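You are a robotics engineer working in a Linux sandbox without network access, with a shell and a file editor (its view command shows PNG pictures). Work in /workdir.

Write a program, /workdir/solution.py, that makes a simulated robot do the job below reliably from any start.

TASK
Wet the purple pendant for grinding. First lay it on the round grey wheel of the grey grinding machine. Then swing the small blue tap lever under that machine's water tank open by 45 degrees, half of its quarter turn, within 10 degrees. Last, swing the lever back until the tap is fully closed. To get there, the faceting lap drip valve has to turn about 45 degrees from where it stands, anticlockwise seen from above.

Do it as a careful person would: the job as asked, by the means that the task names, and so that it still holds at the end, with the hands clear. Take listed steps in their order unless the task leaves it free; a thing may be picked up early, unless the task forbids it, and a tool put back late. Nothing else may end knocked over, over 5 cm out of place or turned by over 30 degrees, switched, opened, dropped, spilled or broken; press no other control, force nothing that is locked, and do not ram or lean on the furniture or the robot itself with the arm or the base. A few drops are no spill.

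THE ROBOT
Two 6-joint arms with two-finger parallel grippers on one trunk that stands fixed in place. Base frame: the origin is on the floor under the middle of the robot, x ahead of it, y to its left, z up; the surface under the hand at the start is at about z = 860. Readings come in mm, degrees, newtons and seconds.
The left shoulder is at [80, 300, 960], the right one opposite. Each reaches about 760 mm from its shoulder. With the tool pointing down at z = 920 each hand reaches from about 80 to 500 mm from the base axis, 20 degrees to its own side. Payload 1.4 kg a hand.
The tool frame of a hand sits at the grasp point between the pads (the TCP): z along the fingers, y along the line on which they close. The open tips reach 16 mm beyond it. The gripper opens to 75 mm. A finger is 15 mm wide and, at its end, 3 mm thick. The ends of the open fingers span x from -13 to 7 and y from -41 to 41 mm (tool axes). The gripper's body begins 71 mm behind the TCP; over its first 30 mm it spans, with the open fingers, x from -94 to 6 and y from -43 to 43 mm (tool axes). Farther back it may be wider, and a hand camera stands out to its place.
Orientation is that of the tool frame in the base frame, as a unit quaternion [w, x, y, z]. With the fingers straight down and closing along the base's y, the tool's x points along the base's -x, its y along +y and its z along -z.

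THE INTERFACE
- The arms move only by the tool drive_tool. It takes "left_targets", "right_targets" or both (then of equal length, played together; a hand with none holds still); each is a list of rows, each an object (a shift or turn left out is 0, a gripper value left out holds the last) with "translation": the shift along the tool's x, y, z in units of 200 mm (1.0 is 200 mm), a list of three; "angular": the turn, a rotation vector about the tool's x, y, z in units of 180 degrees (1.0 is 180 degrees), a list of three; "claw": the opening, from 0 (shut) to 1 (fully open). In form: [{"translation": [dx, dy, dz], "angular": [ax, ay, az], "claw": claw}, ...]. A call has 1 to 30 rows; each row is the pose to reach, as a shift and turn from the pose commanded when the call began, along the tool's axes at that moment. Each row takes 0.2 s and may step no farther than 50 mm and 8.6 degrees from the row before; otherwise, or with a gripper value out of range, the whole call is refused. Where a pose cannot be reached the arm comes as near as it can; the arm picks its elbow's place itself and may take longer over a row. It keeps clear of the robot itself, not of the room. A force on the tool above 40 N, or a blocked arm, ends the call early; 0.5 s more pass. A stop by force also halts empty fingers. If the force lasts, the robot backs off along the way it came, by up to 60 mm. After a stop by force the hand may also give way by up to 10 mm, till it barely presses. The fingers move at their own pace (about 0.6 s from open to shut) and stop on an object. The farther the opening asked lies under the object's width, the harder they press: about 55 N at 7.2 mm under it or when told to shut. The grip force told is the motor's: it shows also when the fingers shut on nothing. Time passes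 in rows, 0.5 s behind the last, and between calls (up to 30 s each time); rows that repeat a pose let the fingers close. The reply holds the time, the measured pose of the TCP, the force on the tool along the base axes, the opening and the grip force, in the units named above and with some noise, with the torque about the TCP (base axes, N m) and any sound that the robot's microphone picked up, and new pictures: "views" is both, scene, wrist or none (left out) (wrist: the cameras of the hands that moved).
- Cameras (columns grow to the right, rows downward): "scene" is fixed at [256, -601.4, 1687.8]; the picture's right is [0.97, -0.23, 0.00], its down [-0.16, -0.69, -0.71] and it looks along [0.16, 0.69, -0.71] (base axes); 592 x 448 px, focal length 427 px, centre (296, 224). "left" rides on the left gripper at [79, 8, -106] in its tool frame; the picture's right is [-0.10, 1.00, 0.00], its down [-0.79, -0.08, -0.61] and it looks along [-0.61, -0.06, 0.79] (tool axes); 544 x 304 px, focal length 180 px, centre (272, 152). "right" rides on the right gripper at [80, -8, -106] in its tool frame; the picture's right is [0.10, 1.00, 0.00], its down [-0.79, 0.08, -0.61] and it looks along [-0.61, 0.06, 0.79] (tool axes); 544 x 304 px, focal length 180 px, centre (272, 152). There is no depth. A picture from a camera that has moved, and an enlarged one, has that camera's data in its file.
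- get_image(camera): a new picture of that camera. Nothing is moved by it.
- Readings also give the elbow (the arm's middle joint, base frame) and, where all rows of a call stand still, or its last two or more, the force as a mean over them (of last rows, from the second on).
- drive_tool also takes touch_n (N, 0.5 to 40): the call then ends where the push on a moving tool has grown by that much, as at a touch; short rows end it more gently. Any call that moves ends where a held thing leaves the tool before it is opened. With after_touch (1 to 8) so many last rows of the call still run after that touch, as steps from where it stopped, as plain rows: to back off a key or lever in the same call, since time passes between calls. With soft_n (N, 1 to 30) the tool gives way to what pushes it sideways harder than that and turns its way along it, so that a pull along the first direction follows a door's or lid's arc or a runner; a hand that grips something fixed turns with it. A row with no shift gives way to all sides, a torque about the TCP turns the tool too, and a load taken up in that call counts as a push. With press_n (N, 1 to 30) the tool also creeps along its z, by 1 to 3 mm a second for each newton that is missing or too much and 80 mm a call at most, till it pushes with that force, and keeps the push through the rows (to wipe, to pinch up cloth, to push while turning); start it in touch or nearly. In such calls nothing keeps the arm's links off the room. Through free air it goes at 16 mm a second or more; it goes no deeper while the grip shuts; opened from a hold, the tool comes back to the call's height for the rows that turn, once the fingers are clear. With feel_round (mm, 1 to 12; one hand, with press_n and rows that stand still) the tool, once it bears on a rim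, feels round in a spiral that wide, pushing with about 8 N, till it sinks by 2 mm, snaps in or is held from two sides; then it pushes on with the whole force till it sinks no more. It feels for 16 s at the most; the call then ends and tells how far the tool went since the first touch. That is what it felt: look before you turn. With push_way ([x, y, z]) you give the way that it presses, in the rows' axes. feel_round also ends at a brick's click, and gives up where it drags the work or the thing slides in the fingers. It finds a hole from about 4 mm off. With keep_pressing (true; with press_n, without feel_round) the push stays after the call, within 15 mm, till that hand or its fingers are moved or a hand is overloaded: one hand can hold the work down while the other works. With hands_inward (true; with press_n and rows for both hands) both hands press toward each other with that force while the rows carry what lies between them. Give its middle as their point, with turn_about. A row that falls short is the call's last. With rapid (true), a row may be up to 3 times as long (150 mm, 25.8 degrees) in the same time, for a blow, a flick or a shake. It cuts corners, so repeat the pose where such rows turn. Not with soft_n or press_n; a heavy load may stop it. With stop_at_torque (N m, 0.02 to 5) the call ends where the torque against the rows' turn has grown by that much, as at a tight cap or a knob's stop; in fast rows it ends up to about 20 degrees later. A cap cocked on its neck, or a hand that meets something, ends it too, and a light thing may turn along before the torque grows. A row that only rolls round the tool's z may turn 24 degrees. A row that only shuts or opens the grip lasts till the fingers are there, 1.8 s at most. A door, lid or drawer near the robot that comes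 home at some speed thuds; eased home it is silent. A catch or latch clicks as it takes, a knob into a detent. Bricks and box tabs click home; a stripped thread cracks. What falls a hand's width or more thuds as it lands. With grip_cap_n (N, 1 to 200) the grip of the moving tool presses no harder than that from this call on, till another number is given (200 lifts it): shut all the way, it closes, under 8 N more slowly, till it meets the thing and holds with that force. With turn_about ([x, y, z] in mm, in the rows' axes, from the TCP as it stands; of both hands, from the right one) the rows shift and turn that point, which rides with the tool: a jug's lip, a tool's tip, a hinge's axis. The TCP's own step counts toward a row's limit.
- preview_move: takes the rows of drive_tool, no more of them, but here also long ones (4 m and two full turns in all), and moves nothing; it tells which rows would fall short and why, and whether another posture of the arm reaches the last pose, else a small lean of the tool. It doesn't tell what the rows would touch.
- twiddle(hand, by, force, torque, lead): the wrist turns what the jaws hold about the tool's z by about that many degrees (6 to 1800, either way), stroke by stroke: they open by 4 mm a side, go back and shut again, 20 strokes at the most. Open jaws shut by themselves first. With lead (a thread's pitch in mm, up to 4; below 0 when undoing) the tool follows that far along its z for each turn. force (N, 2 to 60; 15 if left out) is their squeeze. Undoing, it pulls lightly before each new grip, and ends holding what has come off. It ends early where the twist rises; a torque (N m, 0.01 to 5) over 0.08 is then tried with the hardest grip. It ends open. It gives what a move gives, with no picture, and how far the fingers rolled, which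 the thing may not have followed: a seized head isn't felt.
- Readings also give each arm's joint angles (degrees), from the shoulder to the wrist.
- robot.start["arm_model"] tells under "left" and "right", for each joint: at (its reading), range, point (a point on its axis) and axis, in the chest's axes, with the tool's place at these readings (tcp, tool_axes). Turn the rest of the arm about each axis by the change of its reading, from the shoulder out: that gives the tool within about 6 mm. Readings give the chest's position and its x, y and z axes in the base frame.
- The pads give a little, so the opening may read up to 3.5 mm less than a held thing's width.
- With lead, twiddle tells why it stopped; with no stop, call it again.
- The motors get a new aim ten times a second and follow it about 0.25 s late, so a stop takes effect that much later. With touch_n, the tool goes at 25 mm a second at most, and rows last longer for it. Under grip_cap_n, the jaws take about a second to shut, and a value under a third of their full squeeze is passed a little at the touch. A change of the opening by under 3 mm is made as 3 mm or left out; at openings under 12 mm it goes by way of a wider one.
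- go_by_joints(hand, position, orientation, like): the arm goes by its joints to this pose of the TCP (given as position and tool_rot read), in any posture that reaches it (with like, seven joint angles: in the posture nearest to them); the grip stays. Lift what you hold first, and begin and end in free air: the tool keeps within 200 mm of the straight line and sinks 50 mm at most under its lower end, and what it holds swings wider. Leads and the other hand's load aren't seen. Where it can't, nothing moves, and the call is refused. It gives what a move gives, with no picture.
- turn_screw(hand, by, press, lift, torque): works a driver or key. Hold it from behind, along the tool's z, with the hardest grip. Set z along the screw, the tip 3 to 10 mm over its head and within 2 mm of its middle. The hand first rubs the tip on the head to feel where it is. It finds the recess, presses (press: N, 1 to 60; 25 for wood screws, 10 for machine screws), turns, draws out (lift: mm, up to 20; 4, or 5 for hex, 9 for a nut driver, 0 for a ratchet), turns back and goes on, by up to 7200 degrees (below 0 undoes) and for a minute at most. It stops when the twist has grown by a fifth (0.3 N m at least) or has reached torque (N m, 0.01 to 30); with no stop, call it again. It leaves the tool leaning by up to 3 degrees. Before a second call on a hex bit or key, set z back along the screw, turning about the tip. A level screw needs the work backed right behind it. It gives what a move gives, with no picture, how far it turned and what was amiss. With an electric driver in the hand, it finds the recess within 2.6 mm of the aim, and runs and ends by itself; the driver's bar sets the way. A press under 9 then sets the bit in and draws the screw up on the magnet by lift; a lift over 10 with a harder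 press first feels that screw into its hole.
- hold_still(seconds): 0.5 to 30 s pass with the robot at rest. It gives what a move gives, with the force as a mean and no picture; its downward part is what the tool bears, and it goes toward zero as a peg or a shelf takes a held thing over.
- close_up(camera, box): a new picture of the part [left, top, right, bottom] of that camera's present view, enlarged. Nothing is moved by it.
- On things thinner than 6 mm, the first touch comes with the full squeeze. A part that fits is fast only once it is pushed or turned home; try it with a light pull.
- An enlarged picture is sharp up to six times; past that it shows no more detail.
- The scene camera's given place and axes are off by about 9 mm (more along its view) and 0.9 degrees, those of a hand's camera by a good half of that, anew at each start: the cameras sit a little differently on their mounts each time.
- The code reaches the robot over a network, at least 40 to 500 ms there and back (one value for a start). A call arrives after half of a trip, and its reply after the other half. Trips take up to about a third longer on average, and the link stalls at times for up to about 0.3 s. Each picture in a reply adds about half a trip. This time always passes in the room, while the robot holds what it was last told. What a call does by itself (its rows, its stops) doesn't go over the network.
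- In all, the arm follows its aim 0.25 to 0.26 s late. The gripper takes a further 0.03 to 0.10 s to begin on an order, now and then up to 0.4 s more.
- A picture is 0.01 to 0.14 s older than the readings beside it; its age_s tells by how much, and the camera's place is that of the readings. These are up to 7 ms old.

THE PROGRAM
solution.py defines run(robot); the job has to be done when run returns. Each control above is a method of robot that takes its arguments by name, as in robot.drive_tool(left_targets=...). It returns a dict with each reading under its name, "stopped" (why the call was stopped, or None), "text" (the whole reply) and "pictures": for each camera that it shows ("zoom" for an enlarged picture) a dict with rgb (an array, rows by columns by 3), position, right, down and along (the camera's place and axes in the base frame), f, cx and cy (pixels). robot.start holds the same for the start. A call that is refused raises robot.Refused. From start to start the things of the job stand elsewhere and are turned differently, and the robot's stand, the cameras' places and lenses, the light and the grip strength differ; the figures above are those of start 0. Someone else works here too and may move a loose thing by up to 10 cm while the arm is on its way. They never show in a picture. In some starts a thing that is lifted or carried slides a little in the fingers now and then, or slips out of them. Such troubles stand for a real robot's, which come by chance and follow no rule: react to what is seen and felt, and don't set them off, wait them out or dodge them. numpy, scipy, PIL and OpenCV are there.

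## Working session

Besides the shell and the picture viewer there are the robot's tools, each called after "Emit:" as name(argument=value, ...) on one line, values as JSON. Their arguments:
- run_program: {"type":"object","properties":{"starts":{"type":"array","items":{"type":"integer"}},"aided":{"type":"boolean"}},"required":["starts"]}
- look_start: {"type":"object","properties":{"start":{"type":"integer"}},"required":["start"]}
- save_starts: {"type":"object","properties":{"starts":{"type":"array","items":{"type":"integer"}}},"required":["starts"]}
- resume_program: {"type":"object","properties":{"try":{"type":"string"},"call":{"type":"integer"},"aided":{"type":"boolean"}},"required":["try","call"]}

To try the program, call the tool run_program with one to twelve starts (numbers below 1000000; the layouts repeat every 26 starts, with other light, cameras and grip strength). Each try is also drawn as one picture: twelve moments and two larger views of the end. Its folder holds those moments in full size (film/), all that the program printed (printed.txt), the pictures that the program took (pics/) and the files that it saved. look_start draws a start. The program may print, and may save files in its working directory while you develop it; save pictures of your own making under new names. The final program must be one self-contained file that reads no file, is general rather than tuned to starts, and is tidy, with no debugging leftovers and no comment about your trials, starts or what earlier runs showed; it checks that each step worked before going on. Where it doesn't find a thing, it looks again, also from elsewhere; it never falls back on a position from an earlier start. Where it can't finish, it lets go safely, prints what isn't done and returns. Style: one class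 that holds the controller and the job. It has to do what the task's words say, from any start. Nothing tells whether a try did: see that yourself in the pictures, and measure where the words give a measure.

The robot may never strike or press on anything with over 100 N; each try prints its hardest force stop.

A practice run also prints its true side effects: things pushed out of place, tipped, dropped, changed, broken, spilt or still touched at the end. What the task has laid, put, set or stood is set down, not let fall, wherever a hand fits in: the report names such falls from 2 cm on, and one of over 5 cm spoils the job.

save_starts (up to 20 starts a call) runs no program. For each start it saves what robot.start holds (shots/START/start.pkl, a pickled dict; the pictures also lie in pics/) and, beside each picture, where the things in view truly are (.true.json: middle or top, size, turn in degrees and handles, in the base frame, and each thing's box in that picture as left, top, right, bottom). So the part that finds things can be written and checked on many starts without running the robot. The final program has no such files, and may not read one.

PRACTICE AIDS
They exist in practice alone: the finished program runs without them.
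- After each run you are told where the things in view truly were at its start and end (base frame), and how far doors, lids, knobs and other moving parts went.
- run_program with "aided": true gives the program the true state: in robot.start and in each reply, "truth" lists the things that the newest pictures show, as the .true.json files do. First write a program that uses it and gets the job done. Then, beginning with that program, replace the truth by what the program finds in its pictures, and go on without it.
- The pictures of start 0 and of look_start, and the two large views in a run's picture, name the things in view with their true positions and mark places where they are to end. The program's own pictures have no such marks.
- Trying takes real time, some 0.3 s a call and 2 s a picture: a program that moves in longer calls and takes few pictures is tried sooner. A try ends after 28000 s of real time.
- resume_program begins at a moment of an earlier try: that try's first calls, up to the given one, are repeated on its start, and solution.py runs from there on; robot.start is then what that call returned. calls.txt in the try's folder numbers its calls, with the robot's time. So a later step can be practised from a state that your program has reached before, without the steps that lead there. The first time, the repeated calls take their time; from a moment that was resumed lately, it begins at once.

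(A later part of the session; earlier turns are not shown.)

```bash
cd /workdir && sed -n 520,1030p solution.py
```

```text
        if camera == "scene":
            return {**picture, "position": picture["position"] + UP * self.scene_lift}
        position, axes = self.pose(camera)
        place, view = self.eyes[camera]
        right, down, along = (axes @ view).T
        return {**picture, "position": position + axes @ place, "right": right, "down": down, "along": along}

    def whole_view(self, camera):
        return self.corrected(camera, self.robot.get_image(camera=camera)["pictures"][camera])

    def close_view(self, camera, point, radius):
        """A picture enlarged so that it just shows this radius round the point."""
        view = self.corrected(camera, self.robot.start["pictures"][camera])
        size = np.array(view["rgb"].shape[1::-1])
        half = size / 2 * np.clip(2 * radius * view["f"] / max(depth_of(view, point), 1) / size[1], 1 / 6, 1)
        middle = np.clip(project(view, point), half, size - half)
        box = np.round([*(middle - half), *(middle + half)]).astype(int).tolist()
        return self.corrected(camera, self.robot.close_up(camera=camera, box=box)["pictures"]["zoom"])

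    def calibrate(self, hand):
        """Find out where the hand's camera sits relative to the fingers, trying several backgrounds."""
        if hand in self.eyes:
            return
        height, width = self.robot.start["pictures"][hand]["rgb"].shape[:2]
        box = [width // 2 - 90, height // 2 - 50, width // 2 + 90, height // 2 + 50]
        home, axes = self.pose(hand)
        fits = []
        for swing, nod in ((0, 0), (0, 15), (0, -15), (15, 8), (-15, -25)):
            if fits:
                self.move(hand, home, yawed(swing) @ axes @ rotation([0, nod, 0]))
            picture = self.robot.close_up(camera=hand, box=box)["pictures"]["zoom"]
            position, turn, share = fit_fingers(picture, *self.pose(hand), self.gap(hand))
            fits.append((share, turn.T @ (picture["position"] - position), turn.T @ camera_axes(picture)))
            if share > 0.8:
                break
        share, *eye = max(fits, key=lambda fit: fit[0])
        if share < 0.55:
            raise RuntimeError(f"the {hand} camera doesn't show its fingers clearly")
        self.eyes[hand] = eye

    def measure(self, camera, colour, shape, guess, turns, spread, slack, radius=34.0):
        """Pose of a coloured solid within the slack of the guess, or None if its outline isn't seen well enough."""
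        centre = guess
        for _ in range(2):
            picture = self.close_view(camera, centre, radius)
            depth = max(depth_of(picture, centre), 60)
            masks = solid_masks(picture, colour, picture["f"] / depth)
            fits = [fit_solid(picture, mask, shape, depth, turns, spread) for mask in masks]
            fits = [fit for fit in fits if fit and np.linalg.norm(fit[0] - guess) < slack]
            if not fits:
                return None
            centre, turn, share = max(fits, key=lambda fit: fit[2])
            off_middle = project(picture, centre) - np.array(picture["rgb"].shape[1::-1]) / 2
            if share > 0.8 or np.linalg.norm(off_middle) < 40:
                break
        return (centre, turn) if share > 0.4 else None

    def measure_pendant(self, camera, guess, slack, turn=None, lean=6.0):
        turns = [yawed(yaw) for yaw in (0, 15, 30)] if turn is None else [turn]
        spread = (30, 30, 5 if camera == "scene" else 30, lean, lean, 30)
        return self.measure(camera, PURPLE, PENDANT_SHAPE, guess, turns, spread, slack)

    def floor_under(self, point):
        local = (point - self.wheel) @ yawed(self.yaw)
        if np.hypot(*local[:2]) < PAN_RADIUS:
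            return WHEEL_Z
        return DECK_Z if (np.abs(local[:2] - DECK[:2]) < DECK[2:4]).all() else BENCH_Z

    def spot_pendant(self, picture):
        """Rough place of the largest purple patch that is within reach and not too big for the pendant."""
        for area, pixel, _ in blobs(picture, PURPLE, 12):
            for floor in (WHEEL_Z, DECK_Z, BENCH_Z):
                place = at_height(picture, pixel, floor + PENDANT_HALF_HEIGHT)
                if self.floor_under(place) >= floor:
                    break
            size = area * (depth_of(picture, place) / picture["f"]) ** 2
            reach = min(np.linalg.norm(place - self.shoulder(hand)) for hand in SIDE)
            if 80 < size < 2600 and place[0] > 0 and reach < 750:
                return place
        return None

    def note_sticks(self, picture):
        """Note the dop sticks, which would topple at a touch, by their red and blue wax tips."""
        for area, pixel, _ in blobs(picture, RED) + blobs(picture, BLUE):
            tip = at_height(picture, pixel, STICK_Z - 8)
            fresh = all(np.linalg.norm(tip - stick) > 12 for stick in self.sticks)
            small = 40 < area * (depth_of(picture, tip) / picture["f"]) ** 2 < 450
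            if fresh and small and self.floor_under(tip) == BENCH_Z and np.linalg.norm(tip - self.wheel) < 500:
                self.sticks.append(tip)

    def scene_views(self):
        """Pictures of the scene, with the arms moved to other places in between."""
        yield self.whole_view("scene")
        for swing in (35.0, 0.0, 60.0):
            for hand in SIDE:
                self.park(hand, swing)
            yield self.whole_view("scene")

    def survey(self):
        """Lift the hands off the bench and find the machine and what stands round it."""
        for hand in SIDE:
            here, axes = self.pose(hand)
            self.rise(hand, BENCH_Z + 115)
            self.move(hand, np.append(here[:2], TRAVEL_Z + 20), attitude(heading(-axes[:, 0]), PICK_TILT))
        self.park("right")
        for picture in self.scene_views():
            spotted = spot_machine(picture)
            if not spotted:
                continue
            wheel, yaw = spotted
            wheel, _, share = fit_wheel(self.close_view("scene", wheel, 115), wheel, 20, (30, 30, 10, 0.7, 0.7, 0.7))
            pivot = wheel + yawed(yaw) @ (LEVER_AT - UP * WHEEL_Z)
            lever = self.measure("scene", BLUE, LEVER_SHAPE, pivot, [yawed(yaw)], (20, 20, 0.5, 0.5, 0.5, 20), 60)
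            if share > 0.6 and lever:
                self.scene_lift = WHEEL_Z - wheel[2]
                self.wheel = wheel + UP * self.scene_lift
                self.yaw = wrapped(heading(lever[0] - wheel) - heading(LEVER_AT))
                self.note_sticks(self.corrected("scene", self.robot.start["pictures"]["scene"]))
                return
        raise RuntimeError("the grinding machine isn't in view")

    def find_pendant(self):
        """Place and yaw of the pendant by the scene camera or, failing that, by a hand's."""
        for picture in self.scene_views():
            self.note_sticks(picture)
            place = self.spot_pendant(picture)
            found = None if place is None else self.measure_pendant("scene", place, 60, lean=1.0)
            if found:
                return found[0], heading(found[1][:, 0])
        for hand in SIDE:
            self.make_ready(hand)
            for azimuth in SIDE[hand] * np.array([-35, 10]):
                place = np.append((self.shoulder(hand) + yawed(azimuth) @ [320, 0, 0])[:2], TRAVEL_Z + 60)
                self.move(hand, place, attitude(azimuth, 25))
                found = self.sight_pendant(hand)
                if found:
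                    return found[0], heading(found[1][:, 0])
        raise RuntimeError("the purple pendant isn't in view")

    def sight_pendant(self, hand):
        place = self.spot_pendant(self.whole_view(hand))
        return None if place is None else self.measure_pendant(hand, place, 80)

    def make_ready(self, hand):
        for other in SIDE:
            if other != hand and other not in self.parked:
                self.park(other)
        self.rise(hand)
        if self.gap(hand) < FULL_GAP - 2:
            self.set_gap(hand, FULL_GAP)
        self.calibrate(hand)

    # The pendant

    def plan_laying(self, hand, wheel):
        """Azimuth and tilt for setting the pendant down: as steep as the reach allows, clear of the machine."""
        radial = heading(wheel - self.shoulder(hand))
        options = []
        for swing in (0, -10, 10, -20, 20):
            for tilt in np.arange(PICK_TILT, 63, 2.5):
                axes = attitude(radial + swing, tilt)
                offset = yawed(radial + swing) @ [-LAY_RADIUS, 0, 0] - axes @ TIP
                if self.can_reach(hand, wheel + offset + UP * 25, axes):
                    room = self.clearance(self.wheel + offset, axes, 55, BENCH_Z, behind=50)
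                    options.append((min(room, 15) - 0.4 * tilt - 0.1 * abs(swing), radial + swing, tilt))
                    break
        return max(options)[1:] if options else None

    def plan_pick(self, place, yaw):
        """Hand, azimuth and tilt that take the pendant by two flat sides with the most room round the hand.

        Directions from which it has already been tried at this place count for less.
        """
        floor = self.floor_under(place)
        options = []
        for hand in SIDE:
            if not self.plan_laying(hand, self.wheel):
                continue
            radial = heading(place - self.shoulder(hand))
            tried = np.array([way for by, way, at in self.grasps if by == hand and np.linalg.norm(at - place) < 20])
            for step in range(32):
                azimuth = yaw + 22.5 + step * 11.25
                swing, skew = abs(wrapped(azimuth - radial)), abs(wrapped(step * 11.25, 45))
                for tilt in np.arange(PICK_TILT, 49 if floor == BENCH_Z else 59, 3) if swing < 50 else ():
                    axes = attitude(azimuth, tilt)
                    path = [place + yawed(azimuth) @ [-back, 0, up - PENDANT_HALF_HEIGHT] - axes @ TIP
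                            for back, up in ((0, 0), (4, 20), (25, 55), (45, 95))]
                    if self.can_reach(hand, path[0], axes) and self.can_reach(hand, path[2], axes):
                        room = min(self.clearance(position, axes, PICK_GAP, floor) for position in path)
                        merit = min(room, 30) + min(room, 10) - 0.25 * swing - 0.7 * skew + 5 * SIDE[hand]
                        merit -= 18 * np.sum(np.abs(wrapped(tried - azimuth)) < 30)
                        options.append((merit, hand, wrapped(azimuth), tilt))
                        break
        if not options:
            raise RuntimeError("no hand reaches both the pendant and the wheel")
        return max(options)[1:]

    def close_in(self, hand, place, azimuth, tilt):
        """Bring the open fingers down round the pendant, looking on the way. False if it is lost or was moved."""
        axes = attitude(azimuth, tilt)
        for back in (90, 70, 50, 30):
            hover = np.append((place + yawed(azimuth) @ [-back, 0, 0])[:2], TRAVEL_Z)
            if self.can_reach(hand, hover, axes):
                break
        self.move(hand, hover, axes, PICK_GAP)
        again = self.spot_pendant(self.whole_view("scene"))
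        if again is not None and np.linalg.norm((again - place)[:2]) > 20:
            return False
        found = self.sight_pendant(hand)
        if not found or np.linalg.norm(found[0] - place) > 75:
            return False
        for back, up, slack in ((25, 55, 30), (4, 22, 15), (0, 7, 8), (0, -1, 6)):
            centre, turn = self.level_by(hand, *found)
            if up > 10:
                skew = wrapped(heading(turn[:, 0]) + 22.5 - azimuth, 45)
                axes = attitude(azimuth + (skew if abs(skew) < 9 else 0), tilt)
            position = centre + yawed(azimuth) @ [-back, 0, up - PENDANT_HALF_HEIGHT] - axes @ TIP
            if self.settle(hand, position, axes, 3 + up / 6) if up > 0 else self.touch_down(hand, position, axes):
                return False
            found = self.measure_pendant(hand, centre, slack, turn)
            if not found:
                return False
        self.shift[hand] = found[0] - place
        return True

    def holds(self, hand):
        return 1.4 * PENDANT_RADIUS < self.gap(hand) < 2.2 * PENDANT_RADIUS

    def pick_up(self):
        """One attempt to get the pendant into a hand."""
        place, yaw = self.find_pendant()
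        hand, azimuth, tilt = self.plan_pick(place, yaw)
        self.grasps.append((hand, azimuth, place))
        self.make_ready(hand)
        if self.close_in(hand, place, azimuth, tilt):
            self.rest = self.pose(hand)
            self.set_gap(hand, 0)
            if self.holds(hand):
                self.holder = hand
                if not self.move(hand, self.pose(hand)[0] + UP * 25, pace=10) and self.holds(hand):
                    return True
        self.let_go()
        self.rise(hand)
        return False

    def let_go(self):
        """Set the pendant back where it was taken, if a hand still has it, and open that hand."""
        hand, self.holder = self.holder, None
        if hand is None:
            return
        self.state = self.robot.hold_still(seconds=0.5)
        if self.holds(hand):
            position, axes = self.rest
            if np.linalg.norm((position - self.pose(hand)[0])[:2]) > 15:
                self.rise(hand)
                self.move(hand, np.append(position[:2], TRAVEL_Z), axes, pace=20)
            self.settle(hand, position, axes, 3.0)
        self.set_gap(hand, PICK_GAP)
        self.rise(hand)

    def measure_wheel(self, hand, reach, lean):
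        """Middle of the wheel's top by the hand's camera, or None."""
        guess = self.wheel + self.shift[hand]
        picture = self.close_view(hand, guess, 70 + reach / 3)
        centre, turn, share = fit_wheel(picture, guess, reach, (40, 40, 40, lean, lean, 0.1))
        if share < 0.6:
            return None
        self.shift[hand] = self.level_by(hand, centre, turn)[0] - self.wheel
        return self.wheel + self.shift[hand]

    def before_wheel(self, azimuth, back=170.0, up=110.0):
        return self.wheel + yawed(azimuth) @ [-back, 0, up]

    def lay_down(self):
        """Carry the pendant to the wheel and set it down there. False if it slipped or doesn't lie on the wheel."""
        hand = self.holder
        plan = self.plan_laying(hand, self.wheel)
        if not plan or self.rise(hand, pace=20):
            return False
        azimuth, tilt = plan
        for back, up, reach in ((170, 110, 36), (150, 135, 54), (200, 150, 45)):
            if self.move(hand, self.before_wheel(azimuth, back, up), attitude(azimuth, tilt), pace=20):
                return False
            wheel = self.measure_wheel(hand, reach, 5.0)
            if wheel is not None:
                break
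        else:
            raise RuntimeError("the hand's camera doesn't show the wheel clearly")
        azimuth, tilt = self.plan_laying(hand, wheel) or plan
        if not self.lower(hand, azimuth, attitude(azimuth, tilt)):
            return False
        self.holder = None
        self.set_gap(hand, self.gap(hand) + 16)
        self.move(hand, self.pose(hand)[0] + yawed(azimuth) @ [-12, 0, 40], pace=15)
        self.move(hand, self.before_wheel(azimuth), gap=FULL_GAP, pace=20)
        return self.lies_on_wheel()

    def lower(self, hand, azimuth, axes):
        """Bring the pendant, as it now sits in the fingers, down to the wheel without a push that would spin it."""
        centre, turn = TIP + attitude(0, PICK_TILT).T @ UP * PENDANT_HALF_HEIGHT, attitude(-22.5, PICK_TILT).T
        for up in (28, 14, 0.5):
            position, now = self.pose(hand)
            found = self.measure_pendant(hand, position + now @ centre, 25, now @ turn, 20.0)
            if found:
                centre, turn = now.T @ (found[0] - position), now.T @ found[1]
            lowest = min((np.vstack([centre + PENDANT_SHAPE @ turn.T, TIP]) - centre) @ axes[2])
            position = self.shift[hand] + self.before_wheel(azimuth, LAY_RADIUS, up - lowest) - axes @ centre
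            if up > 1:
                stopped = self.settle(hand, position, axes, 4 + up / 6)
            else:
                stopped = self.move(hand, position, axes, pace=5, touching=True)
            if stopped or not self.holds(hand):
                return False
            if up > 20:
                self.measure_wheel(hand, 12, 2.0)
        return True

    def lies_on_wheel(self):
        return np.linalg.norm((self.find_pendant()[0] - self.wheel)[:2]) < WHEEL_RADIUS - 15

    def lay_pendant(self):
        for _ in range(8):
            if self.pick_up() and self.lay_down():
                return
            self.let_go()
        raise RuntimeError("the pendant didn't get onto the wheel")

    # The tap

    def plan_push(self, pivot):
        """Hand and tool axes for pushing the lever: the fingers a little from the left, their camera beside them."""
        for tilt in range(70, 89, 3):
            for hand in SIDE:
                for swing in (-12, -16, -20):
                    axes = attitude(self.yaw + swing, tilt, 90)
                    farthest = pivot + self.shift[hand] + yawed(self.yaw) @ [25, -10, 10] - axes @ TIP
                    if self.can_reach(hand, farthest, axes):
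                        return hand, axes
        raise RuntimeError("no hand reaches the tap lever")

    def measure_lever(self, hand, slack, lean=0.7):
        """Update the lever's pivot and angle from the hand's camera. Returns its axes, or None if it isn't seen."""
        turns = [self.tap_axes @ yawed(self.angle + more) for more in (0, -15, 15)]
        spread = (40, 40, 40, lean, lean, 30)
        for radius in (32.0, 50.0 + slack):
            found = self.measure(hand, BLUE, LEVER_SHAPE, self.pivot, turns, spread, slack, radius)
            if found:
                self.pivot = found[0]
                self.angle = wrapped(heading(self.tap_axes.T @ found[1][:, 0]), 180)
                return found[1]
        return None

    def tip_at_tap(self, hand, point=TIP):
        """Where a point of the hand is, in the frame of the closed lever."""
        position, axes = self.pose(hand)
        return self.tap_axes.T @ (position + axes @ point - self.pivot)

    def tip_to(self, hand, local, within, point=TIP, pace=15.0):
        """Take a point of the hand to a place given in the frame of the closed lever."""
        position = self.pivot + self.tap_axes @ local - self.push_axes @ point
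        return self.settle(hand, position, self.push_axes, within, pace)

    def look_at_lever(self, hand, local, slack, lean=0.7):
        """Measure the lever from this place or, failing that, from others a little farther back. Returns its axes."""
        for aside in ((0, 0, 0), (-12, -15, 8), (-25, 12, -6)):
            stopped = self.tip_to(hand, np.add(local, aside), -local[0] / 8, pace=25)
            turn = None if stopped else self.measure_lever(hand, slack, lean)
            if turn is not None:
                return turn
        raise RuntimeError("the hand's camera doesn't show the tap lever")

    def face_tap(self, hand):
        """Bring the shut fingers in front of the lever and take its present angle as closed."""
        self.tap_axes, self.angle = yawed(self.yaw), 0.0
        self.move(hand, self.pivot + self.tap_axes @ [-210, 25, 30], self.push_axes, 0.0)
        for local, slack in (((-105, 0, 15), 80), ((-55, -3, 5), 35), (LOOK_AT_TAP, 20), (LOOK_AT_TAP, 15)):
            turn = self.look_at_lever(hand, local, slack, 4.0)
            self.pivot, self.tap_axes = self.level_by(hand, self.pivot, turn)
            self.angle = 0.0

    def hold_on_lever(self, opening):
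        """How the hand bears on the lever at its present angle: the hand's point, its place, the way to push.

        To open, the fingers' corner pushes the far end's face. To close, their flat end takes the near end's corner.
        """
        if opening:
            radius = np.interp(self.angle, *PUSH_RADII)
            return TIP, yawed(self.angle) @ [-LEVER_SIZE[0] / 2 - 1, -radius, 0], self.angle - 8
        return END_FACE, yawed(self.angle) @ [-2, 17, 0] + [-4, 0, 0], 0.3 * self.angle - 5

    def approach_lever(self, hand, opening):
        """Bring the fingers to just before the end that is to be pushed. False if that went wrong.

        The last stretch is a single move forward, so that the joints' friction is taken up the way the push goes.
        """
        point, place, _ = self.hold_on_lever(opening)
        if self.tip_to(hand, (LOOK_AT_TAP[0], place[1], 0), 5.0, point):
            return False
        for short, within in ((14, 4.0), (3.5, np.inf)):
            if self.tip_to(hand, place - [short, 0, 0], within, point) or self.measure_lever(hand, 12) is None:
                return False
        return True

    def push_lever(self, hand, goal, opening):
        """Push the lever towards the goal in short steps that the camera checks. True if it came up against its stop.

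        The arm is stiff only along its length, so the fingers would skid off a slanting face. The command
        therefore leads them sideways, in step with the force.
        """
        radial = heading(self.tap_axes.T @ (self.pivot - self.shoulder(hand)))
        frame = self.tap_axes @ yawed(radial)
        slack, idle = self.aim[hand][0] - self.pose(hand)[0], self.force(hand) @ frame[:, 0]
        lead, push, stalls = np.zeros(3), 0.0, 0
        for _ in range(45):
            left = goal - self.angle if opening else self.angle - goal
            point, place, way = self.hold_on_lever(opening)
            miss = yawed(-radial) @ (place - self.tip_at_tap(hand, point))
            skid = (yawed(radial - self.angle * opening) @ miss)[1]
            astray = max(abs(skid), abs(miss[2])) > 8
            if stalls > 1 or (goal > 0 and left < 5.5) or astray or np.linalg.norm(self.force(hand)) > 36:
                break
            push = max(idle - self.force(hand) @ frame[:, 0], 0.8 * push)
            slant = np.radians(np.clip(way - radial + 5 * skid, -10, 45))
            stride = np.clip(0.045 * left, 0.8, 2.0) if goal > 0 else 1.8
            step = [0, min(push * np.tan(slant) / SIDE_STIFFNESS, 45), 0] + 0.7 * miss - lead
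            step = np.append(stride, np.clip(step[1:], -8, min(5 * stride, 8)))
            angle = self.angle
            if self.nudge(hand, frame @ step):
                return False
            lead = (self.aim[hand][0] - self.pose(hand)[0] - slack) @ frame
            if self.measure_lever(hand, 7) is None:
                break
            stalls = stalls + 1 if not opening and angle - 0.7 < self.angle < 5 and push > 3 else 0
        self.nudge(hand, -frame @ (lead * [0.6, 1, 1]))
        return stalls > 1

    def swing_lever(self, hand, goal):
        """One go at the lever, and a clear look at it afterwards. True if it came up against its stop."""
        opening = goal > max(self.angle, 0)
        at_stop = self.approach_lever(hand, opening) and self.push_lever(hand, goal, opening)
        self.move(hand, self.pose(hand)[0] - 13 * self.tap_axes[:, 0], pace=8, touching=True)
        self.tip_to(hand, (LOOK_AT_TAP[0], self.tip_at_tap(hand)[1], 3), 7.0)
        self.look_at_lever(hand, LOOK_AT_TAP, 20)
        return at_stop

    def open_tap(self, hand):
        for _ in range(5):
            self.swing_lever(hand, OPEN_ANGLE)
            if -7 < self.angle - OPEN_ANGLE < 8.5:
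                self.state = self.robot.hold_still(seconds=2.0)
                return True
        return False

    def close_tap(self, hand):
        """The tap is closed once the lever has been felt at its stop and is seen where it stood at first."""
        stops = 0
        for _ in range(5):
            stops += self.swing_lever(hand, 0.0)
            if self.angle < 1 + 1.5 * stops:
                return True
        return False

    def work_tap(self):
        """Open the tap and close it. It is closed again even where it couldn't be opened far enough."""
        pivot = self.wheel + yawed(self.yaw) @ (LEVER_AT - UP * WHEEL_Z)
        hand, self.push_axes = self.plan_push(pivot)
        self.pivot = pivot + self.shift[hand]
        self.make_ready(hand)
        try:
            self.face_tap(hand)
            if self.open_tap(hand):
                self.undone.remove(OPEN)
            if self.close_tap(hand):
                self.undone.remove(CLOSE)
        finally:
            self.move(hand, self.pose(hand)[0] + yawed(self.yaw) @ [-150, 20, 20], touching=True)
            self.park(hand, 0.0)
        if self.undone:
            raise RuntimeError("the tap lever didn't come to where it should")

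    # The job

    def run(self):
        try:
            self.survey()
            for _ in range(2):
                self.undone = [LAY, OPEN, CLOSE]
                self.lay_pendant()
                self.undone.remove(LAY)
                self.work_tap()
                self.undone = [LAY]
                if self.lies_on_wheel():
                    return
            raise RuntimeError("the pendant doesn't stay on the wheel")
        except (RuntimeError, self.robot.Refused) as trouble:
            print(f"Stopped: {trouble}. Not done: {'; '.join(self.undone)}.")
            self.let_go()


def run(robot):
    PendantJob(robot).run()
```

View /workdir/runs/019_start2001/film.png

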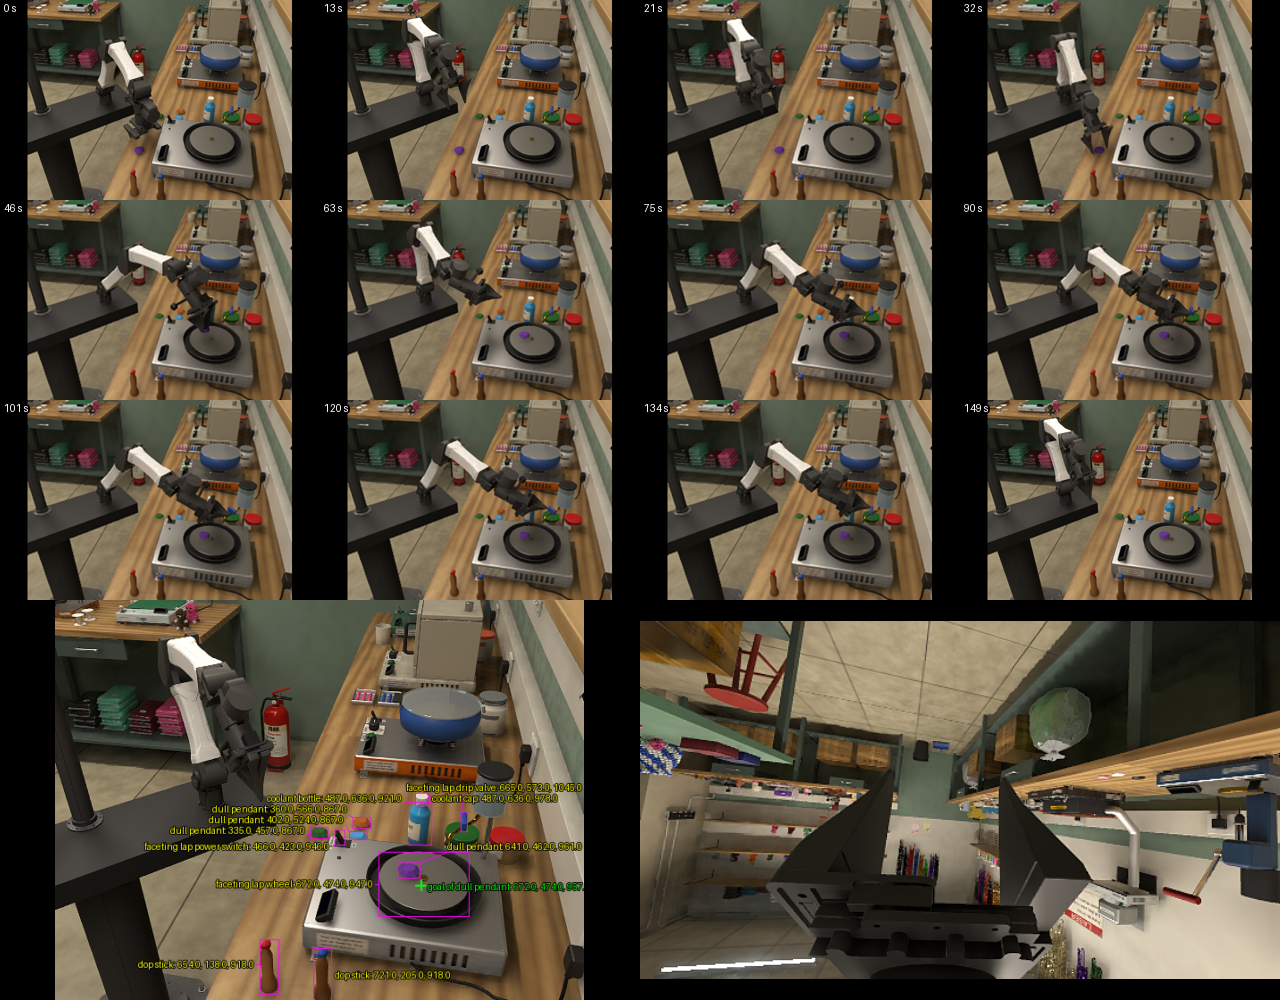

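Emit:
run_program(starts=[2325,2352,2379,2406,2433,2460,2487])

```text
start 2325: the program ran to its end; ended at 119 s after 127 calls; force stops 0; side effects: none; picture: runs/020_start2325/film.png
truly, at the start (base frame, mm): dull pendant middle [357.0, 211.0, 867.0], turned 4.0 degrees; faceting lap wheel middle [660.0, 110.0, 947.0], turned to 0.0 degrees (shut 0.0, open 360.0); faceting lap drip valve middle [725.0, 185.0, 1045.0], turned to 0.0 degrees (shut 0.0, open 90.0); dull pendant middle [410.0, 406.0, 867.0], turned 90.0 degrees; dop stick middle [410.0, -115.0, 918.0], turned 90.0 degrees; bead drill power switch middle [488.0, -470.0, 926.0], turned to -28.0 degrees (shut -28.0, open 28.0); faceting lap power switch middle [478.0, 220.0, 946.0], turned to -28.0 degrees (shut -28.0, open 28.0); dop stick middle [505.0, -115.0, 918.0], turned 90.0 degrees; dull pendant middle [505.0, 406.0, 867.0], turned 90.0 degrees; dull pendant middle [505.0, 466.0, 867.0], turned 90.0 degrees; machine bench second drawer middle [457.0, 50.0, 755.0], slid to 0.0 (shut 0.0, open 320.0); coolant bottle middle [644.0, 355.0, 921.0], turned -90.0 degrees; coolant cap middle [644.0, 355.0, 978.0], turned -90.0 degrees; fine grit tin middle [742.0, 335.0, 887.0], turned -112.0 degrees
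truly, at the end (base frame, mm): dull pendant middle [630.0, 117.0, 961.0], turned 4.0 degrees; faceting lap wheel middle [660.0, 110.0, 947.0], turned to -2.6 degrees (shut 0.0, open 360.0); faceting lap drip valve middle [725.0, 185.0, 1045.0], turned to 0.0 degrees (shut 0.0, open 90.0); faceting lap power switch middle [478.0, 220.0, 946.0], turned to -28.0 degrees (shut -28.0, open 28.0); dull pendant middle [410.0, 406.0, 867.0], turned 90.0 degrees; bead drill power switch middle [488.0, -470.0, 926.0], turned to -28.0 degrees (shut -28.0, open 28.0); dull pendant middle [505.0, 406.0, 867.0], turned 90.0 degrees; dull pendant middle [505.0, 466.0, 867.0], turned 90.0 degrees; coolant cap middle [644.0, 355.0, 978.0], turned -90.0 degrees; coolant bottle middle [644.0, 355.0, 921.0], turned -90.0 degrees; bead drill ram middle [620.0, -550.0, 1055.0], slid to -0.0 (shut 0.0, open 35.0); bead drill chuck middle [620.0, -550.0, 998.0], turned to 0.0 degrees (shut 0.0, open 360.0); shell disc middle [410.0, -745.0, 863.0], turned 90.0 degrees; bead drill lever middle [584.0, -623.0, 1193.0], turned to -0.0 degrees (shut 0.0, open 60.0); shell disc middle [505.0, -745.0, 863.0], turned 90.0 degrees; machine bench second drawer middle [457.0, 50.0, 755.0], slid to 0.0 (shut 0.0, open 320.0)
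truly, parts that move: faceting lap wheel turns from 0 (shut) to 360 (open) degrees: 0 at the start, -2.6 to 0 on the way, -2.6 at the end; faceting lap drip valve turns from 0 (shut) to 90 (open) degrees: 0 at the start, 0 to 39.5 on the way, 0 at the end; bead drill power switch turns from -28 (shut) to 28 (open) degrees: -28 at the start, -28 to -28 on the way, -28 at the end; faceting lap power switch turns from -28 (shut) to 28 (open) degrees: -28 at the start, -28 to -28 on the way, -28 at the end; machine bench second drawer slides from 0 (shut) to 320 (open) mm: 0 at the start, 0 to 0 on the way, 0 at the end; bead drill ram slides from 0 (shut) to 35 (open) mm: -0 at the start, -0 to -0 on the way, -0 at the end; bead drill chuck turns from 0 (shut) to 360 (open) degrees: 0 at the start, 0 to 0 on the way, 0 at the end; bead drill lever turns from 0 (shut) to 60 (open) degrees: -0 at the start, -0 to -0 on the way, -0 at the end

start 2352: the program ran to its end; ended at 128 s after 141 calls; force stops 0; side effects: none; picture: runs/020_start2352/film.png
truly, at the start (base frame, mm): dull pendant middle [453.0, 250.0, 867.0], turned -68.0 degrees; faceting lap wheel middle [672.0, 474.0, 947.0], turned to 0.0 degrees (shut 0.0, open 360.0); faceting lap drip valve middle [665.0, 573.0, 1045.0], turned to 0.0 degrees (shut 0.0, open 90.0); faceting lap power switch middle [466.0, 423.0, 946.0], turned to -28.0 degrees (shut -28.0, open 28.0); dull pendant middle [317.0, 475.0, 867.0], turned 135.0 degrees; machine bench second drawer middle [571.0, 288.0, 755.0], slid to 0.0 (shut 0.0, open 320.0); dull pendant middle [384.0, 542.0, 867.0], turned 135.0 degrees; dull pendant middle [342.0, 585.0, 867.0], turned 135.0 degrees; dop stick middle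 [654.0, 138.0, 918.0], turned 135.0 degrees; dop stick middle [721.0, 205.0, 918.0], turned 135.0 degrees; coolant bottle middle [487.0, 636.0, 921.0], turned -45.0 degrees; coolant cap middle [487.0, 636.0, 978.0], turned -45.0 degrees; fine grit tin middle [571.0, 691.0, 887.0], turned -67.0 degrees
truly, at the end (base frame, mm): dull pendant middle [639.0, 468.0, 961.0], turned -56.0 degrees; faceting lap wheel middle [672.0, 474.0, 947.0], turned to -5.6 degrees (shut 0.0, open 360.0); faceting lap drip valve middle [665.0, 573.0, 1045.0], turned to 0.0 degrees (shut 0.0, open 90.0); faceting lap power switch middle [466.0, 423.0, 946.0], turned to -28.0 degrees (shut -28.0, open 28.0); dull pendant middle [317.0, 475.0, 867.0], turned 135.0 degrees; dull pendant middle [384.0, 542.0, 867.0], turned 135.0 degrees; dull pendant middle [342.0, 585.0, 867.0], turned 135.0 degrees; machine bench second drawer middle [571.0, 288.0, 755.0], slid to 0.0 (shut 0.0, open 320.0); dop stick middle [654.0, 138.0, 918.0], turned 135.0 degrees; coolant cap middle [487.0, 636.0, 978.0], turned -45.0 degrees; coolant bottle middle [487.0, 636.0, 921.0], turned -45.0 degrees; dop stick middle [721.0, 205.0, 918.0], turned 135.0 degrees
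truly, parts that move: faceting lap wheel turns from 0 (shut) to 360 (open) degrees: 0 at the start, -5.6 to 0 on the way, -5.6 at the end; faceting lap drip valve turns from 0 (shut) to 90 (open) degrees: 0 at the start, 0 to 42.5 on the way, 0 at the end; faceting lap power switch turns from -28 (shut) to 28 (open) degrees: -28 at the start, -28 to -28 on the way, -28 at the end; machine bench second drawer slides from 0 (shut) to 320 (open) mm: 0 at the start, 0 to 0 on the way, 0 at the end

start 2379: the program ran to its end; ended at 151 s after 128 calls; force stops 0; side effects: none; picture: runs/020_start2379/film.png
truly, at the start (base frame, mm): dull pendant middle [484.0, 293.0, 867.0], turned -171.0 degrees; faceting lap wheel middle [672.0, 474.0, 947.0], turned to 0.0 degrees (shut 0.0, open 360.0); faceting lap drip valve middle [665.0, 573.0, 1045.0], turned to 0.0 degrees (shut 0.0, open 90.0); dull pendant middle [297.0, 629.0, 867.0], turned 135.0 degrees; dull pendant middle [272.0, 520.0, 867.0], turned 135.0 degrees; dull pendant middle [339.0, 587.0, 867.0], turned 135.0 degrees; bead tumbler start button middle [96.0, 803.0, 928.0], slid to -0.0 (shut 0.0, open 6.0); coolant bottle middle [487.0, 636.0, 921.0], turned -45.0 degrees; coolant cap middle [487.0, 636.0, 978.0], turned -45.0 degrees; faceting lap power switch middle [466.0, 423.0, 946.0], turned to -28.0 degrees (shut -28.0, open 28.0); bead tumbler sprung bowl middle [216.0, 951.0, 983.0], slid to 0.0 (shut 0.0, open 4.0); bead tumbler lid middle [212.0, 947.0, 1040.0], turned to -0.0 degrees (shut 0.0, open 100.0); bead tumbler cord middle [427.0, 916.0, 883.0]; fine grit tin middle [571.0, 691.0, 887.0], turned -67.0 degrees
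truly, at the end (base frame, mm): dull pendant middle [638.0, 464.0, 961.0], turned 173.0 degrees; faceting lap wheel middle [672.0, 474.0, 947.0], turned to 0.0 degrees (shut 0.0, open 360.0); faceting lap drip valve middle [665.0, 573.0, 1045.0], turned to 0.0 degrees (shut 0.0, open 90.0); faceting lap power switch middle [466.0, 423.0, 946.0], turned to -28.0 degrees (shut -28.0, open 28.0); dull pendant middle [272.0, 520.0, 867.0], turned 135.0 degrees; dull pendant middle [339.0, 587.0, 867.0], turned 135.0 degrees; machine bench second drawer middle [571.0, 288.0, 755.0], slid to 0.0 (shut 0.0, open 320.0); coolant cap middle [487.0, 636.0, 978.0], turned -45.0 degrees; dop stick middle [654.0, 138.0, 918.0], turned 135.0 degrees; dull pendant middle [297.0, 629.0, 867.0], turned 135.0 degrees; coolant bottle middle [487.0, 636.0, 921.0], turned -45.0 degrees; dop stick middle [721.0, 205.0, 918.0], turned 135.0 degrees
truly, parts that move: faceting lap wheel turns from 0 (shut) to 360 (open) degrees: 0 at the start, 0 to 0 on the way, 0 at the end; faceting lap drip valve turns from 0 (shut) to 90 (open) degrees: 0 at the start, 0 to 47 on the way, 0 at the end; bead tumbler start button slides from 0 (shut) to 6 (open) mm: -0 at the start, -0 to -0 on the way, -0 at the end; faceting lap power switch turns from -28 (shut) to 28 (open) degrees: -28 at the start, -28 to -28 on the way, -28 at the end; bead tumbler sprung bowl slides from 0 (shut) to 4 (open) mm: 0 at the start, 0 to 0 on the way, 0 at the end; bead tumbler lid turns from 0 (shut) to 100 (open) degrees: -0 at the start, -0 to -0 on the way, -0 at the end; machine bench second drawer slides from 0 (shut) to 320 (open) mm: 0 at the start, 0 to 0 on the way, 0 at the end

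start 2406: the program ran to its end; ended at 133 s after 131 calls; force stops 0; side effects: none; picture: runs/020_start2406/film.png
truly, at the start (base frame, mm): dull pendant middle [414.0, 58.0, 867.0], turned 166.0 degrees; faceting lap wheel middle [660.0, 110.0, 947.0], turned to 0.0 degrees (shut 0.0, open 360.0); faceting lap drip valve middle [725.0, 185.0, 1045.0], turned to 0.0 degrees (shut 0.0, open 90.0); dull pendant middle [410.0, 298.0, 867.0], turned 90.0 degrees; dop stick middle [410.0, -115.0, 918.0], turned 90.0 degrees; faceting lap power switch middle [478.0, 220.0, 946.0], turned to -28.0 degrees (shut -28.0, open 28.0); dull pendant middle [505.0, 298.0, 867.0], turned 90.0 degrees; bead drill power switch middle [488.0, -470.0, 926.0], turned to -28.0 degrees (shut -28.0, open 28.0); dop stick middle [505.0, -115.0, 918.0], turned 90.0 degrees; machine bench second drawer middle [457.0, 50.0, 755.0], slid to 0.0 (shut 0.0, open 320.0); coolant bottle middle [644.0, 355.0, 921.0], turned -90.0 degrees; drill bits tin middle [742.0, -355.0, 887.0], turned -78.0 degrees; coolant cap middle [644.0, 355.0, 978.0], turned -90.0 degrees; bead drill chuck middle [620.0, -550.0, 998.0], turned to 0.0 degrees (shut 0.0, open 360.0); bead drill ram middle [620.0, -550.0, 1055.0], slid to -0.0 (shut 0.0, open 35.0); fine grit tin middle [742.0, 335.0, 887.0], turned -112.0 degrees
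truly, at the end (base frame, mm): dull pendant middle [630.0, 122.0, 961.0], turned 139.0 degrees; faceting lap wheel middle [660.0, 110.0, 947.0], turned to -0.1 degrees (shut 0.0, open 360.0); faceting lap drip valve middle [725.0, 185.0, 1045.0], turned to 0.0 degrees (shut 0.0, open 90.0); faceting lap power switch middle [478.0, 220.0, 946.0], turned to -28.0 degrees (shut -28.0, open 28.0); dull pendant middle [410.0, 298.0, 867.0], turned 90.0 degrees; bead drill power switch middle [488.0, -470.0, 926.0], turned to -28.0 degrees (shut -28.0, open 28.0); dull pendant middle [505.0, 298.0, 867.0], turned 90.0 degrees; dull pendant middle [505.0, 358.0, 867.0], turned 90.0 degrees; coolant cap middle [644.0, 355.0, 978.0], turned -90.0 degrees; coolant bottle middle [644.0, 355.0, 921.0], turned -90.0 degrees; bead drill ram middle [620.0, -550.0, 1055.0], slid to -0.0 (shut 0.0, open 35.0); bead drill chuck middle [620.0, -550.0, 998.0], turned to 0.0 degrees (shut 0.0, open 360.0); shell disc middle [410.0, -745.0, 863.0], turned 90.0 degrees; bead drill lever middle [584.0, -623.0, 1193.0], turned to -0.0 degrees (shut 0.0, open 60.0); shell disc middle [505.0, -745.0, 863.0], turned 90.0 degrees; shell disc middle [410.0, -805.0, 863.0], turned 90.0 degrees
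truly, parts that move: faceting lap wheel turns from 0 (shut) to 360 (open) degrees: 0 at the start, -0.1 to 0 on the way, -0.1 at the end; faceting lap drip valve turns from 0 (shut) to 90 (open) degrees: 0 at the start, 0 to 43.4 on the way, 0 at the end; faceting lap power switch turns from -28 (shut) to 28 (open) degrees: -28 at the start, -28 to -28 on the way, -28 at the end; bead drill power switch turns from -28 (shut) to 28 (open) degrees: -28 at the start, -28 to -28 on the way, -28 at the end; machine bench second drawer slides from 0 (shut) to 320 (open) mm: 0 at the start, 0 to 0 on the way, 0 at the end; bead drill chuck turns from 0 (shut) to 360 (open) degrees: 0 at the start, 0 to 0 on the way, 0 at the end; bead drill ram slides from 0 (shut) to 35 (open) mm: -0 at the start, -0 to -0 on the way, -0 at the end; bead drill lever turns from 0 (shut) to 60 (open) degrees: -0 at the start, -0 to -0 on the way, -0 at the end

start 2433: the program ran to its end; ended at 140 s after 130 calls; force stops 0; side effects: none; picture: runs/020_start2433/film.png
truly, at the start (base frame, mm): dull pendant middle [362.0, 289.0, 867.0], turned -83.0 degrees; faceting lap wheel middle [660.0, 110.0, 947.0], turned to 0.0 degrees (shut 0.0, open 360.0); faceting lap drip valve middle [725.0, 185.0, 1045.0], turned to 0.0 degrees (shut 0.0, open 90.0); dull pendant middle [410.0, 538.0, 867.0], turned 90.0 degrees; dop stick middle [410.0, -115.0, 918.0], turned 90.0 degrees; bead drill power switch middle [488.0, -470.0, 926.0], turned to -28.0 degrees (shut -28.0, open 28.0); dop stick middle [505.0, -115.0, 918.0], turned 90.0 degrees; bead tumbler start button middle [486.0, 750.0, 928.0], slid to -0.0 (shut 0.0, open 6.0); bead tumbler timer dial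 middle [486.0, 810.0, 932.0], turned to 0.0 degrees (shut 0.0, open 180.0); drill bits tin middle [742.0, -355.0, 887.0], turned -78.0 degrees; bead drill chuck middle [620.0, -550.0, 998.0], turned to 0.0 degrees (shut 0.0, open 360.0); bead tumbler power switch middle [478.0, 875.0, 936.0], turned to -28.0 degrees (shut -28.0, open 28.0); bead drill ram middle [620.0, -550.0, 1055.0], slid to -0.0 (shut 0.0, open 35.0); machine bench second drawer middle [457.0, 50.0, 755.0], slid to 0.0 (shut 0.0, open 320.0); shell disc middle [410.0, -745.0, 863.0], turned 90.0 degrees; faceting lap power switch middle [478.0, 220.0, 946.0], turned to -28.0 degrees (shut -28.0, open 28.0)
truly, at the end (base frame, mm): dull pendant middle [627.0, 120.0, 961.0], turned -88.0 degrees; faceting lap wheel middle [660.0, 110.0, 947.0], turned to -3.8 degrees (shut 0.0, open 360.0); faceting lap drip valve middle [725.0, 185.0, 1045.0], turned to 0.0 degrees (shut 0.0, open 90.0); faceting lap power switch middle [478.0, 220.0, 946.0], turned to -28.0 degrees (shut -28.0, open 28.0); bead drill power switch middle [488.0, -470.0, 926.0], turned to -28.0 degrees (shut -28.0, open 28.0); dull pendant middle [410.0, 538.0, 867.0], turned 90.0 degrees; coolant cap middle [644.0, 355.0, 978.0], turned -90.0 degrees; coolant bottle middle [644.0, 355.0, 921.0], turned -90.0 degrees; dull pendant middle [505.0, 538.0, 867.0], turned 90.0 degrees; bead drill ram middle [620.0, -550.0, 1055.0], slid to -0.0 (shut 0.0, open 35.0); bead drill chuck middle [620.0, -550.0, 998.0], turned to 0.0 degrees (shut 0.0, open 360.0); shell disc middle [410.0, -745.0, 863.0], turned 90.0 degrees; bead drill lever middle [584.0, -623.0, 1193.0], turned to -0.0 degrees (shut 0.0, open 60.0); dull pendant middle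 [505.0, 598.0, 867.0], turned 90.0 degrees; shell disc middle [505.0, -745.0, 863.0], turned 90.0 degrees; machine bench second drawer middle [457.0, 50.0, 755.0], slid to 0.0 (shut 0.0, open 320.0)
truly, parts that move: faceting lap wheel turns from 0 (shut) to 360 (open) degrees: 0 at the start, -3.8 to 0 on the way, -3.8 at the end; faceting lap drip valve turns from 0 (shut) to 90 (open) degrees: 0 at the start, 0 to 43.7 on the way, 0 at the end; bead drill power switch turns from -28 (shut) to 28 (open) degrees: -28 at the start, -28 to -28 on the way, -28 at the end; bead tumbler start button slides from 0 (shut) to 6 (open) mm: -0 at the start, -0 to -0 on the way, -0 at the end; bead tumbler timer dial turns from 0 (shut) to 180 (open) degrees: 0 at the start, 0 to 0 on the way, 0 at the end; bead drill chuck turns from 0 (shut) to 360 (open) degrees: 0 at the start, 0 to 0 on the way, 0 at the end; bead tumbler power switch turns from -28 (shut) to 28 (open) degrees: -28 at the start, -28 to -28 on the way, -28 at the end; bead drill ram slides from 0 (shut) to 35 (open) mm: -0 at the start, -0 to -0 on the way, -0 at the end

start 2460: the program ran to its end; ended at 116 s after 125 calls; force stops 0; side effects: none; picture: runs/020_start2460/film.png
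truly, at the start (base frame, mm): dull pendant middle [363.0, 121.0, 867.0], turned -34.0 degrees; faceting lap wheel middle [660.0, 10.0, 947.0], turned to 0.0 degrees (shut 0.0, open 360.0); faceting lap drip valve middle [725.0, 85.0, 1045.0], turned to 0.0 degrees (shut 0.0, open 90.0); dop stick middle [410.0, -215.0, 918.0], turned 90.0 degrees; dull pendant middle [410.0, 418.0, 867.0], turned 90.0 degrees; dop stick middle [505.0, -215.0, 918.0], turned 90.0 degrees; dull pendant middle [505.0, 418.0, 867.0], turned 90.0 degrees; faceting lap power switch middle [478.0, 120.0, 946.0], turned to -28.0 degrees (shut -28.0, open 28.0); dull pendant middle [505.0, 478.0, 867.0], turned 90.0 degrees; coolant bottle middle [644.0, 255.0, 921.0], turned -90.0 degrees; coolant cap middle [644.0, 255.0, 978.0], turned -90.0 degrees; machine bench second drawer middle [457.0, -50.0, 755.0], slid to 0.0 (shut 0.0, open 320.0); fine grit tin middle [742.0, 235.0, 887.0], turned -112.0 degrees; drill bits tin middle [742.0, -455.0, 887.0], turned -78.0 degrees; faceting lap cord middle [800.0, -168.0, 883.0]; coarse grit tin middle [840.0, 235.0, 887.0], turned -112.0 degrees
truly, at the end (base frame, mm): dull pendant middle [629.0, 22.0, 961.0], turned -40.0 degrees; faceting lap wheel middle [660.0, 10.0, 947.0], turned to 0.1 degrees (shut 0.0, open 360.0); faceting lap drip valve middle [725.0, 85.0, 1045.0], turned to 0.0 degrees (shut 0.0, open 90.0); dull pendant middle [410.0, 418.0, 867.0], turned 90.0 degrees; faceting lap power switch middle [478.0, 120.0, 946.0], turned to -28.0 degrees (shut -28.0, open 28.0); bead drill power switch middle [488.0, -570.0, 926.0], turned to -28.0 degrees (shut -28.0, open 28.0); dull pendant middle [505.0, 418.0, 867.0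], turned 90.0 degrees; dull pendant middle [505.0, 478.0, 867.0], turned 90.0 degrees; dop stick middle [410.0, -215.0, 918.0], turned 90.0 degrees; coolant cap middle [644.0, 255.0, 978.0], turned -90.0 degrees; coolant bottle middle [644.0, 255.0, 921.0], turned -90.0 degrees; dop stick middle [505.0, -215.0, 918.0], turned 90.0 degrees; bead drill ram middle [620.0, -650.0, 1055.0], slid to -0.0 (shut 0.0, open 35.0); bead drill chuck middle [620.0, -650.0, 998.0], turned to 0.0 degrees (shut 0.0, open 360.0); bead drill lever middle [584.0, -723.0, 1193.0], turned to -0.0 degrees (shut 0.0, open 60.0); fine grit tin middle [742.0, 235.0, 887.0], turned -112.0 degrees
truly, parts that move: faceting lap wheel turns from 0 (shut) to 360 (open) degrees: 0 at the start, 0 to 0.1 on the way, 0.1 at the end; faceting lap drip valve turns from 0 (shut) to 90 (open) degrees: 0 at the start, 0 to 49.3 on the way, 0 at the end; faceting lap power switch turns from -28 (shut) to 28 (open) degrees: -28 at the start, -28 to -28 on the way, -28 at the end; machine bench second drawer slides from 0 (shut) to 320 (open) mm: 0 at the start, 0 to 0 on the way, 0 at the end; bead drill power switch turns from -28 (shut) to 28 (open) degrees: -28 at the start, -28 to -28 on the way, -28 at the end; bead drill ram slides from 0 (shut) to 35 (open) mm: -0 at the start, -0 to -0 on the way, -0 at the end; bead drill chuck turns from 0 (shut) to 360 (open) degrees: 0 at the start, 0 to 0 on the way, 0 at the end; bead drill lever turns from 0 (shut) to 60 (open) degrees: -0 at the start, -0 to -0 on the way, -0 at the end

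start 2487: the program ran to its end; ended at 130 s after 141 calls; force stops 0; side effects: none; picture: runs/020_start2487/film.png
truly, at the start (base frame, mm): dull pendant middle [364.0, 154.0, 867.0], turned 51.0 degrees; faceting lap wheel middle [660.0, 110.0, 947.0], turned to 0.0 degrees (shut 0.0, open 360.0); faceting lap drip valve middle [725.0, 185.0, 1045.0], turned to 0.0 degrees (shut 0.0, open 90.0); dull pendant middle [410.0, 426.0, 867.0], turned 90.0 degrees; dop stick middle [410.0, -115.0, 918.0], turned 90.0 degrees; bead drill power switch middle [488.0, -470.0, 926.0], turned to -28.0 degrees (shut -28.0, open 28.0); faceting lap power switch middle [478.0, 220.0, 946.0], turned to -28.0 degrees (shut -28.0, open 28.0); dop stick middle [505.0, -115.0, 918.0], turned 90.0 degrees; dull pendant middle [505.0, 426.0, 867.0], turned 90.0 degrees; dull pendant middle [505.0, 486.0, 867.0], turned 90.0 degrees; machine bench second drawer middle [457.0, 50.0, 755.0], slid to 0.0 (shut 0.0, open 320.0); coolant bottle middle [644.0, 355.0, 921.0], turned -90.0 degrees; drill bits tin middle [742.0, -355.0, 887.0], turned -78.0 degrees; coolant cap middle [644.0, 355.0, 978.0], turned -90.0 degrees; fine grit tin middle [742.0, 335.0, 887.0], turned -112.0 degrees
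truly, at the end (base frame, mm): dull pendant middle [629.0, 119.0, 961.0], turned 52.0 degrees; faceting lap wheel middle [660.0, 110.0, 947.0], turned to 1.5 degrees (shut 0.0, open 360.0); faceting lap drip valve middle [725.0, 185.0, 1045.0], turned to 0.0 degrees (shut 0.0, open 90.0); faceting lap power switch middle [478.0, 220.0, 946.0], turned to -28.0 degrees (shut -28.0, open 28.0); bead drill power switch middle [488.0, -470.0, 926.0], turned to -28.0 degrees (shut -28.0, open 28.0); dull pendant middle [410.0, 426.0, 867.0], turned 90.0 degrees; dull pendant middle [505.0, 426.0, 867.0], turned 90.0 degrees; dull pendant middle [505.0, 486.0, 867.0], turned 90.0 degrees; coolant cap middle [644.0, 355.0, 978.0], turned -90.0 degrees; coolant bottle middle [644.0, 355.0, 921.0], turned -90.0 degrees; bead drill ram middle [620.0, -550.0, 1055.0], slid to -0.0 (shut 0.0, open 35.0); bead drill chuck middle [620.0, -550.0, 998.0], turned to 0.0 degrees (shut 0.0, open 360.0); shell disc middle [410.0, -745.0, 863.0], turned 90.0 degrees; bead drill lever middle [584.0, -623.0, 1193.0], turned to -0.0 degrees (shut 0.0, open 60.0); dop stick middle [410.0, -115.0, 918.0], turned 90.0 degrees; shell disc middle [505.0, -745.0, 863.0], turned 90.0 degrees
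truly, parts that move: faceting lap wheel turns from 0 (shut) to 360 (open) degrees: 0 at the start, 0 to 1.5 on the way, 1.5 at the end; faceting lap drip valve turns from 0 (shut) to 90 (open) degrees: 0 at the start, 0 to 45.5 on the way, 0 at the end; bead drill power switch turns from -28 (shut) to 28 (open) degrees: -28 at the start, -28 to -28 on the way, -28 at the end; faceting lap power switch turns from -28 (shut) to 28 (open) degrees: -28 at the start, -28 to -28 on the way, -28 at the end; machine bench second drawer slides from 0 (shut) to 320 (open) mm: 0 at the start, 0 to 0 on the way, 0 at the end; bead drill ram slides from 0 (shut) to 35 (open) mm: -0 at the start, -0 to -0 on the way, -0 at the end; bead drill chuck turns from 0 (shut) to 360 (open) degrees: 0 at the start, 0 to 0 on the way, 0 at the end; bead drill lever turns from 0 (shut) to 60 (open) degrees: -0 at the start, -0 to -0 on the way, -0 at the end
```

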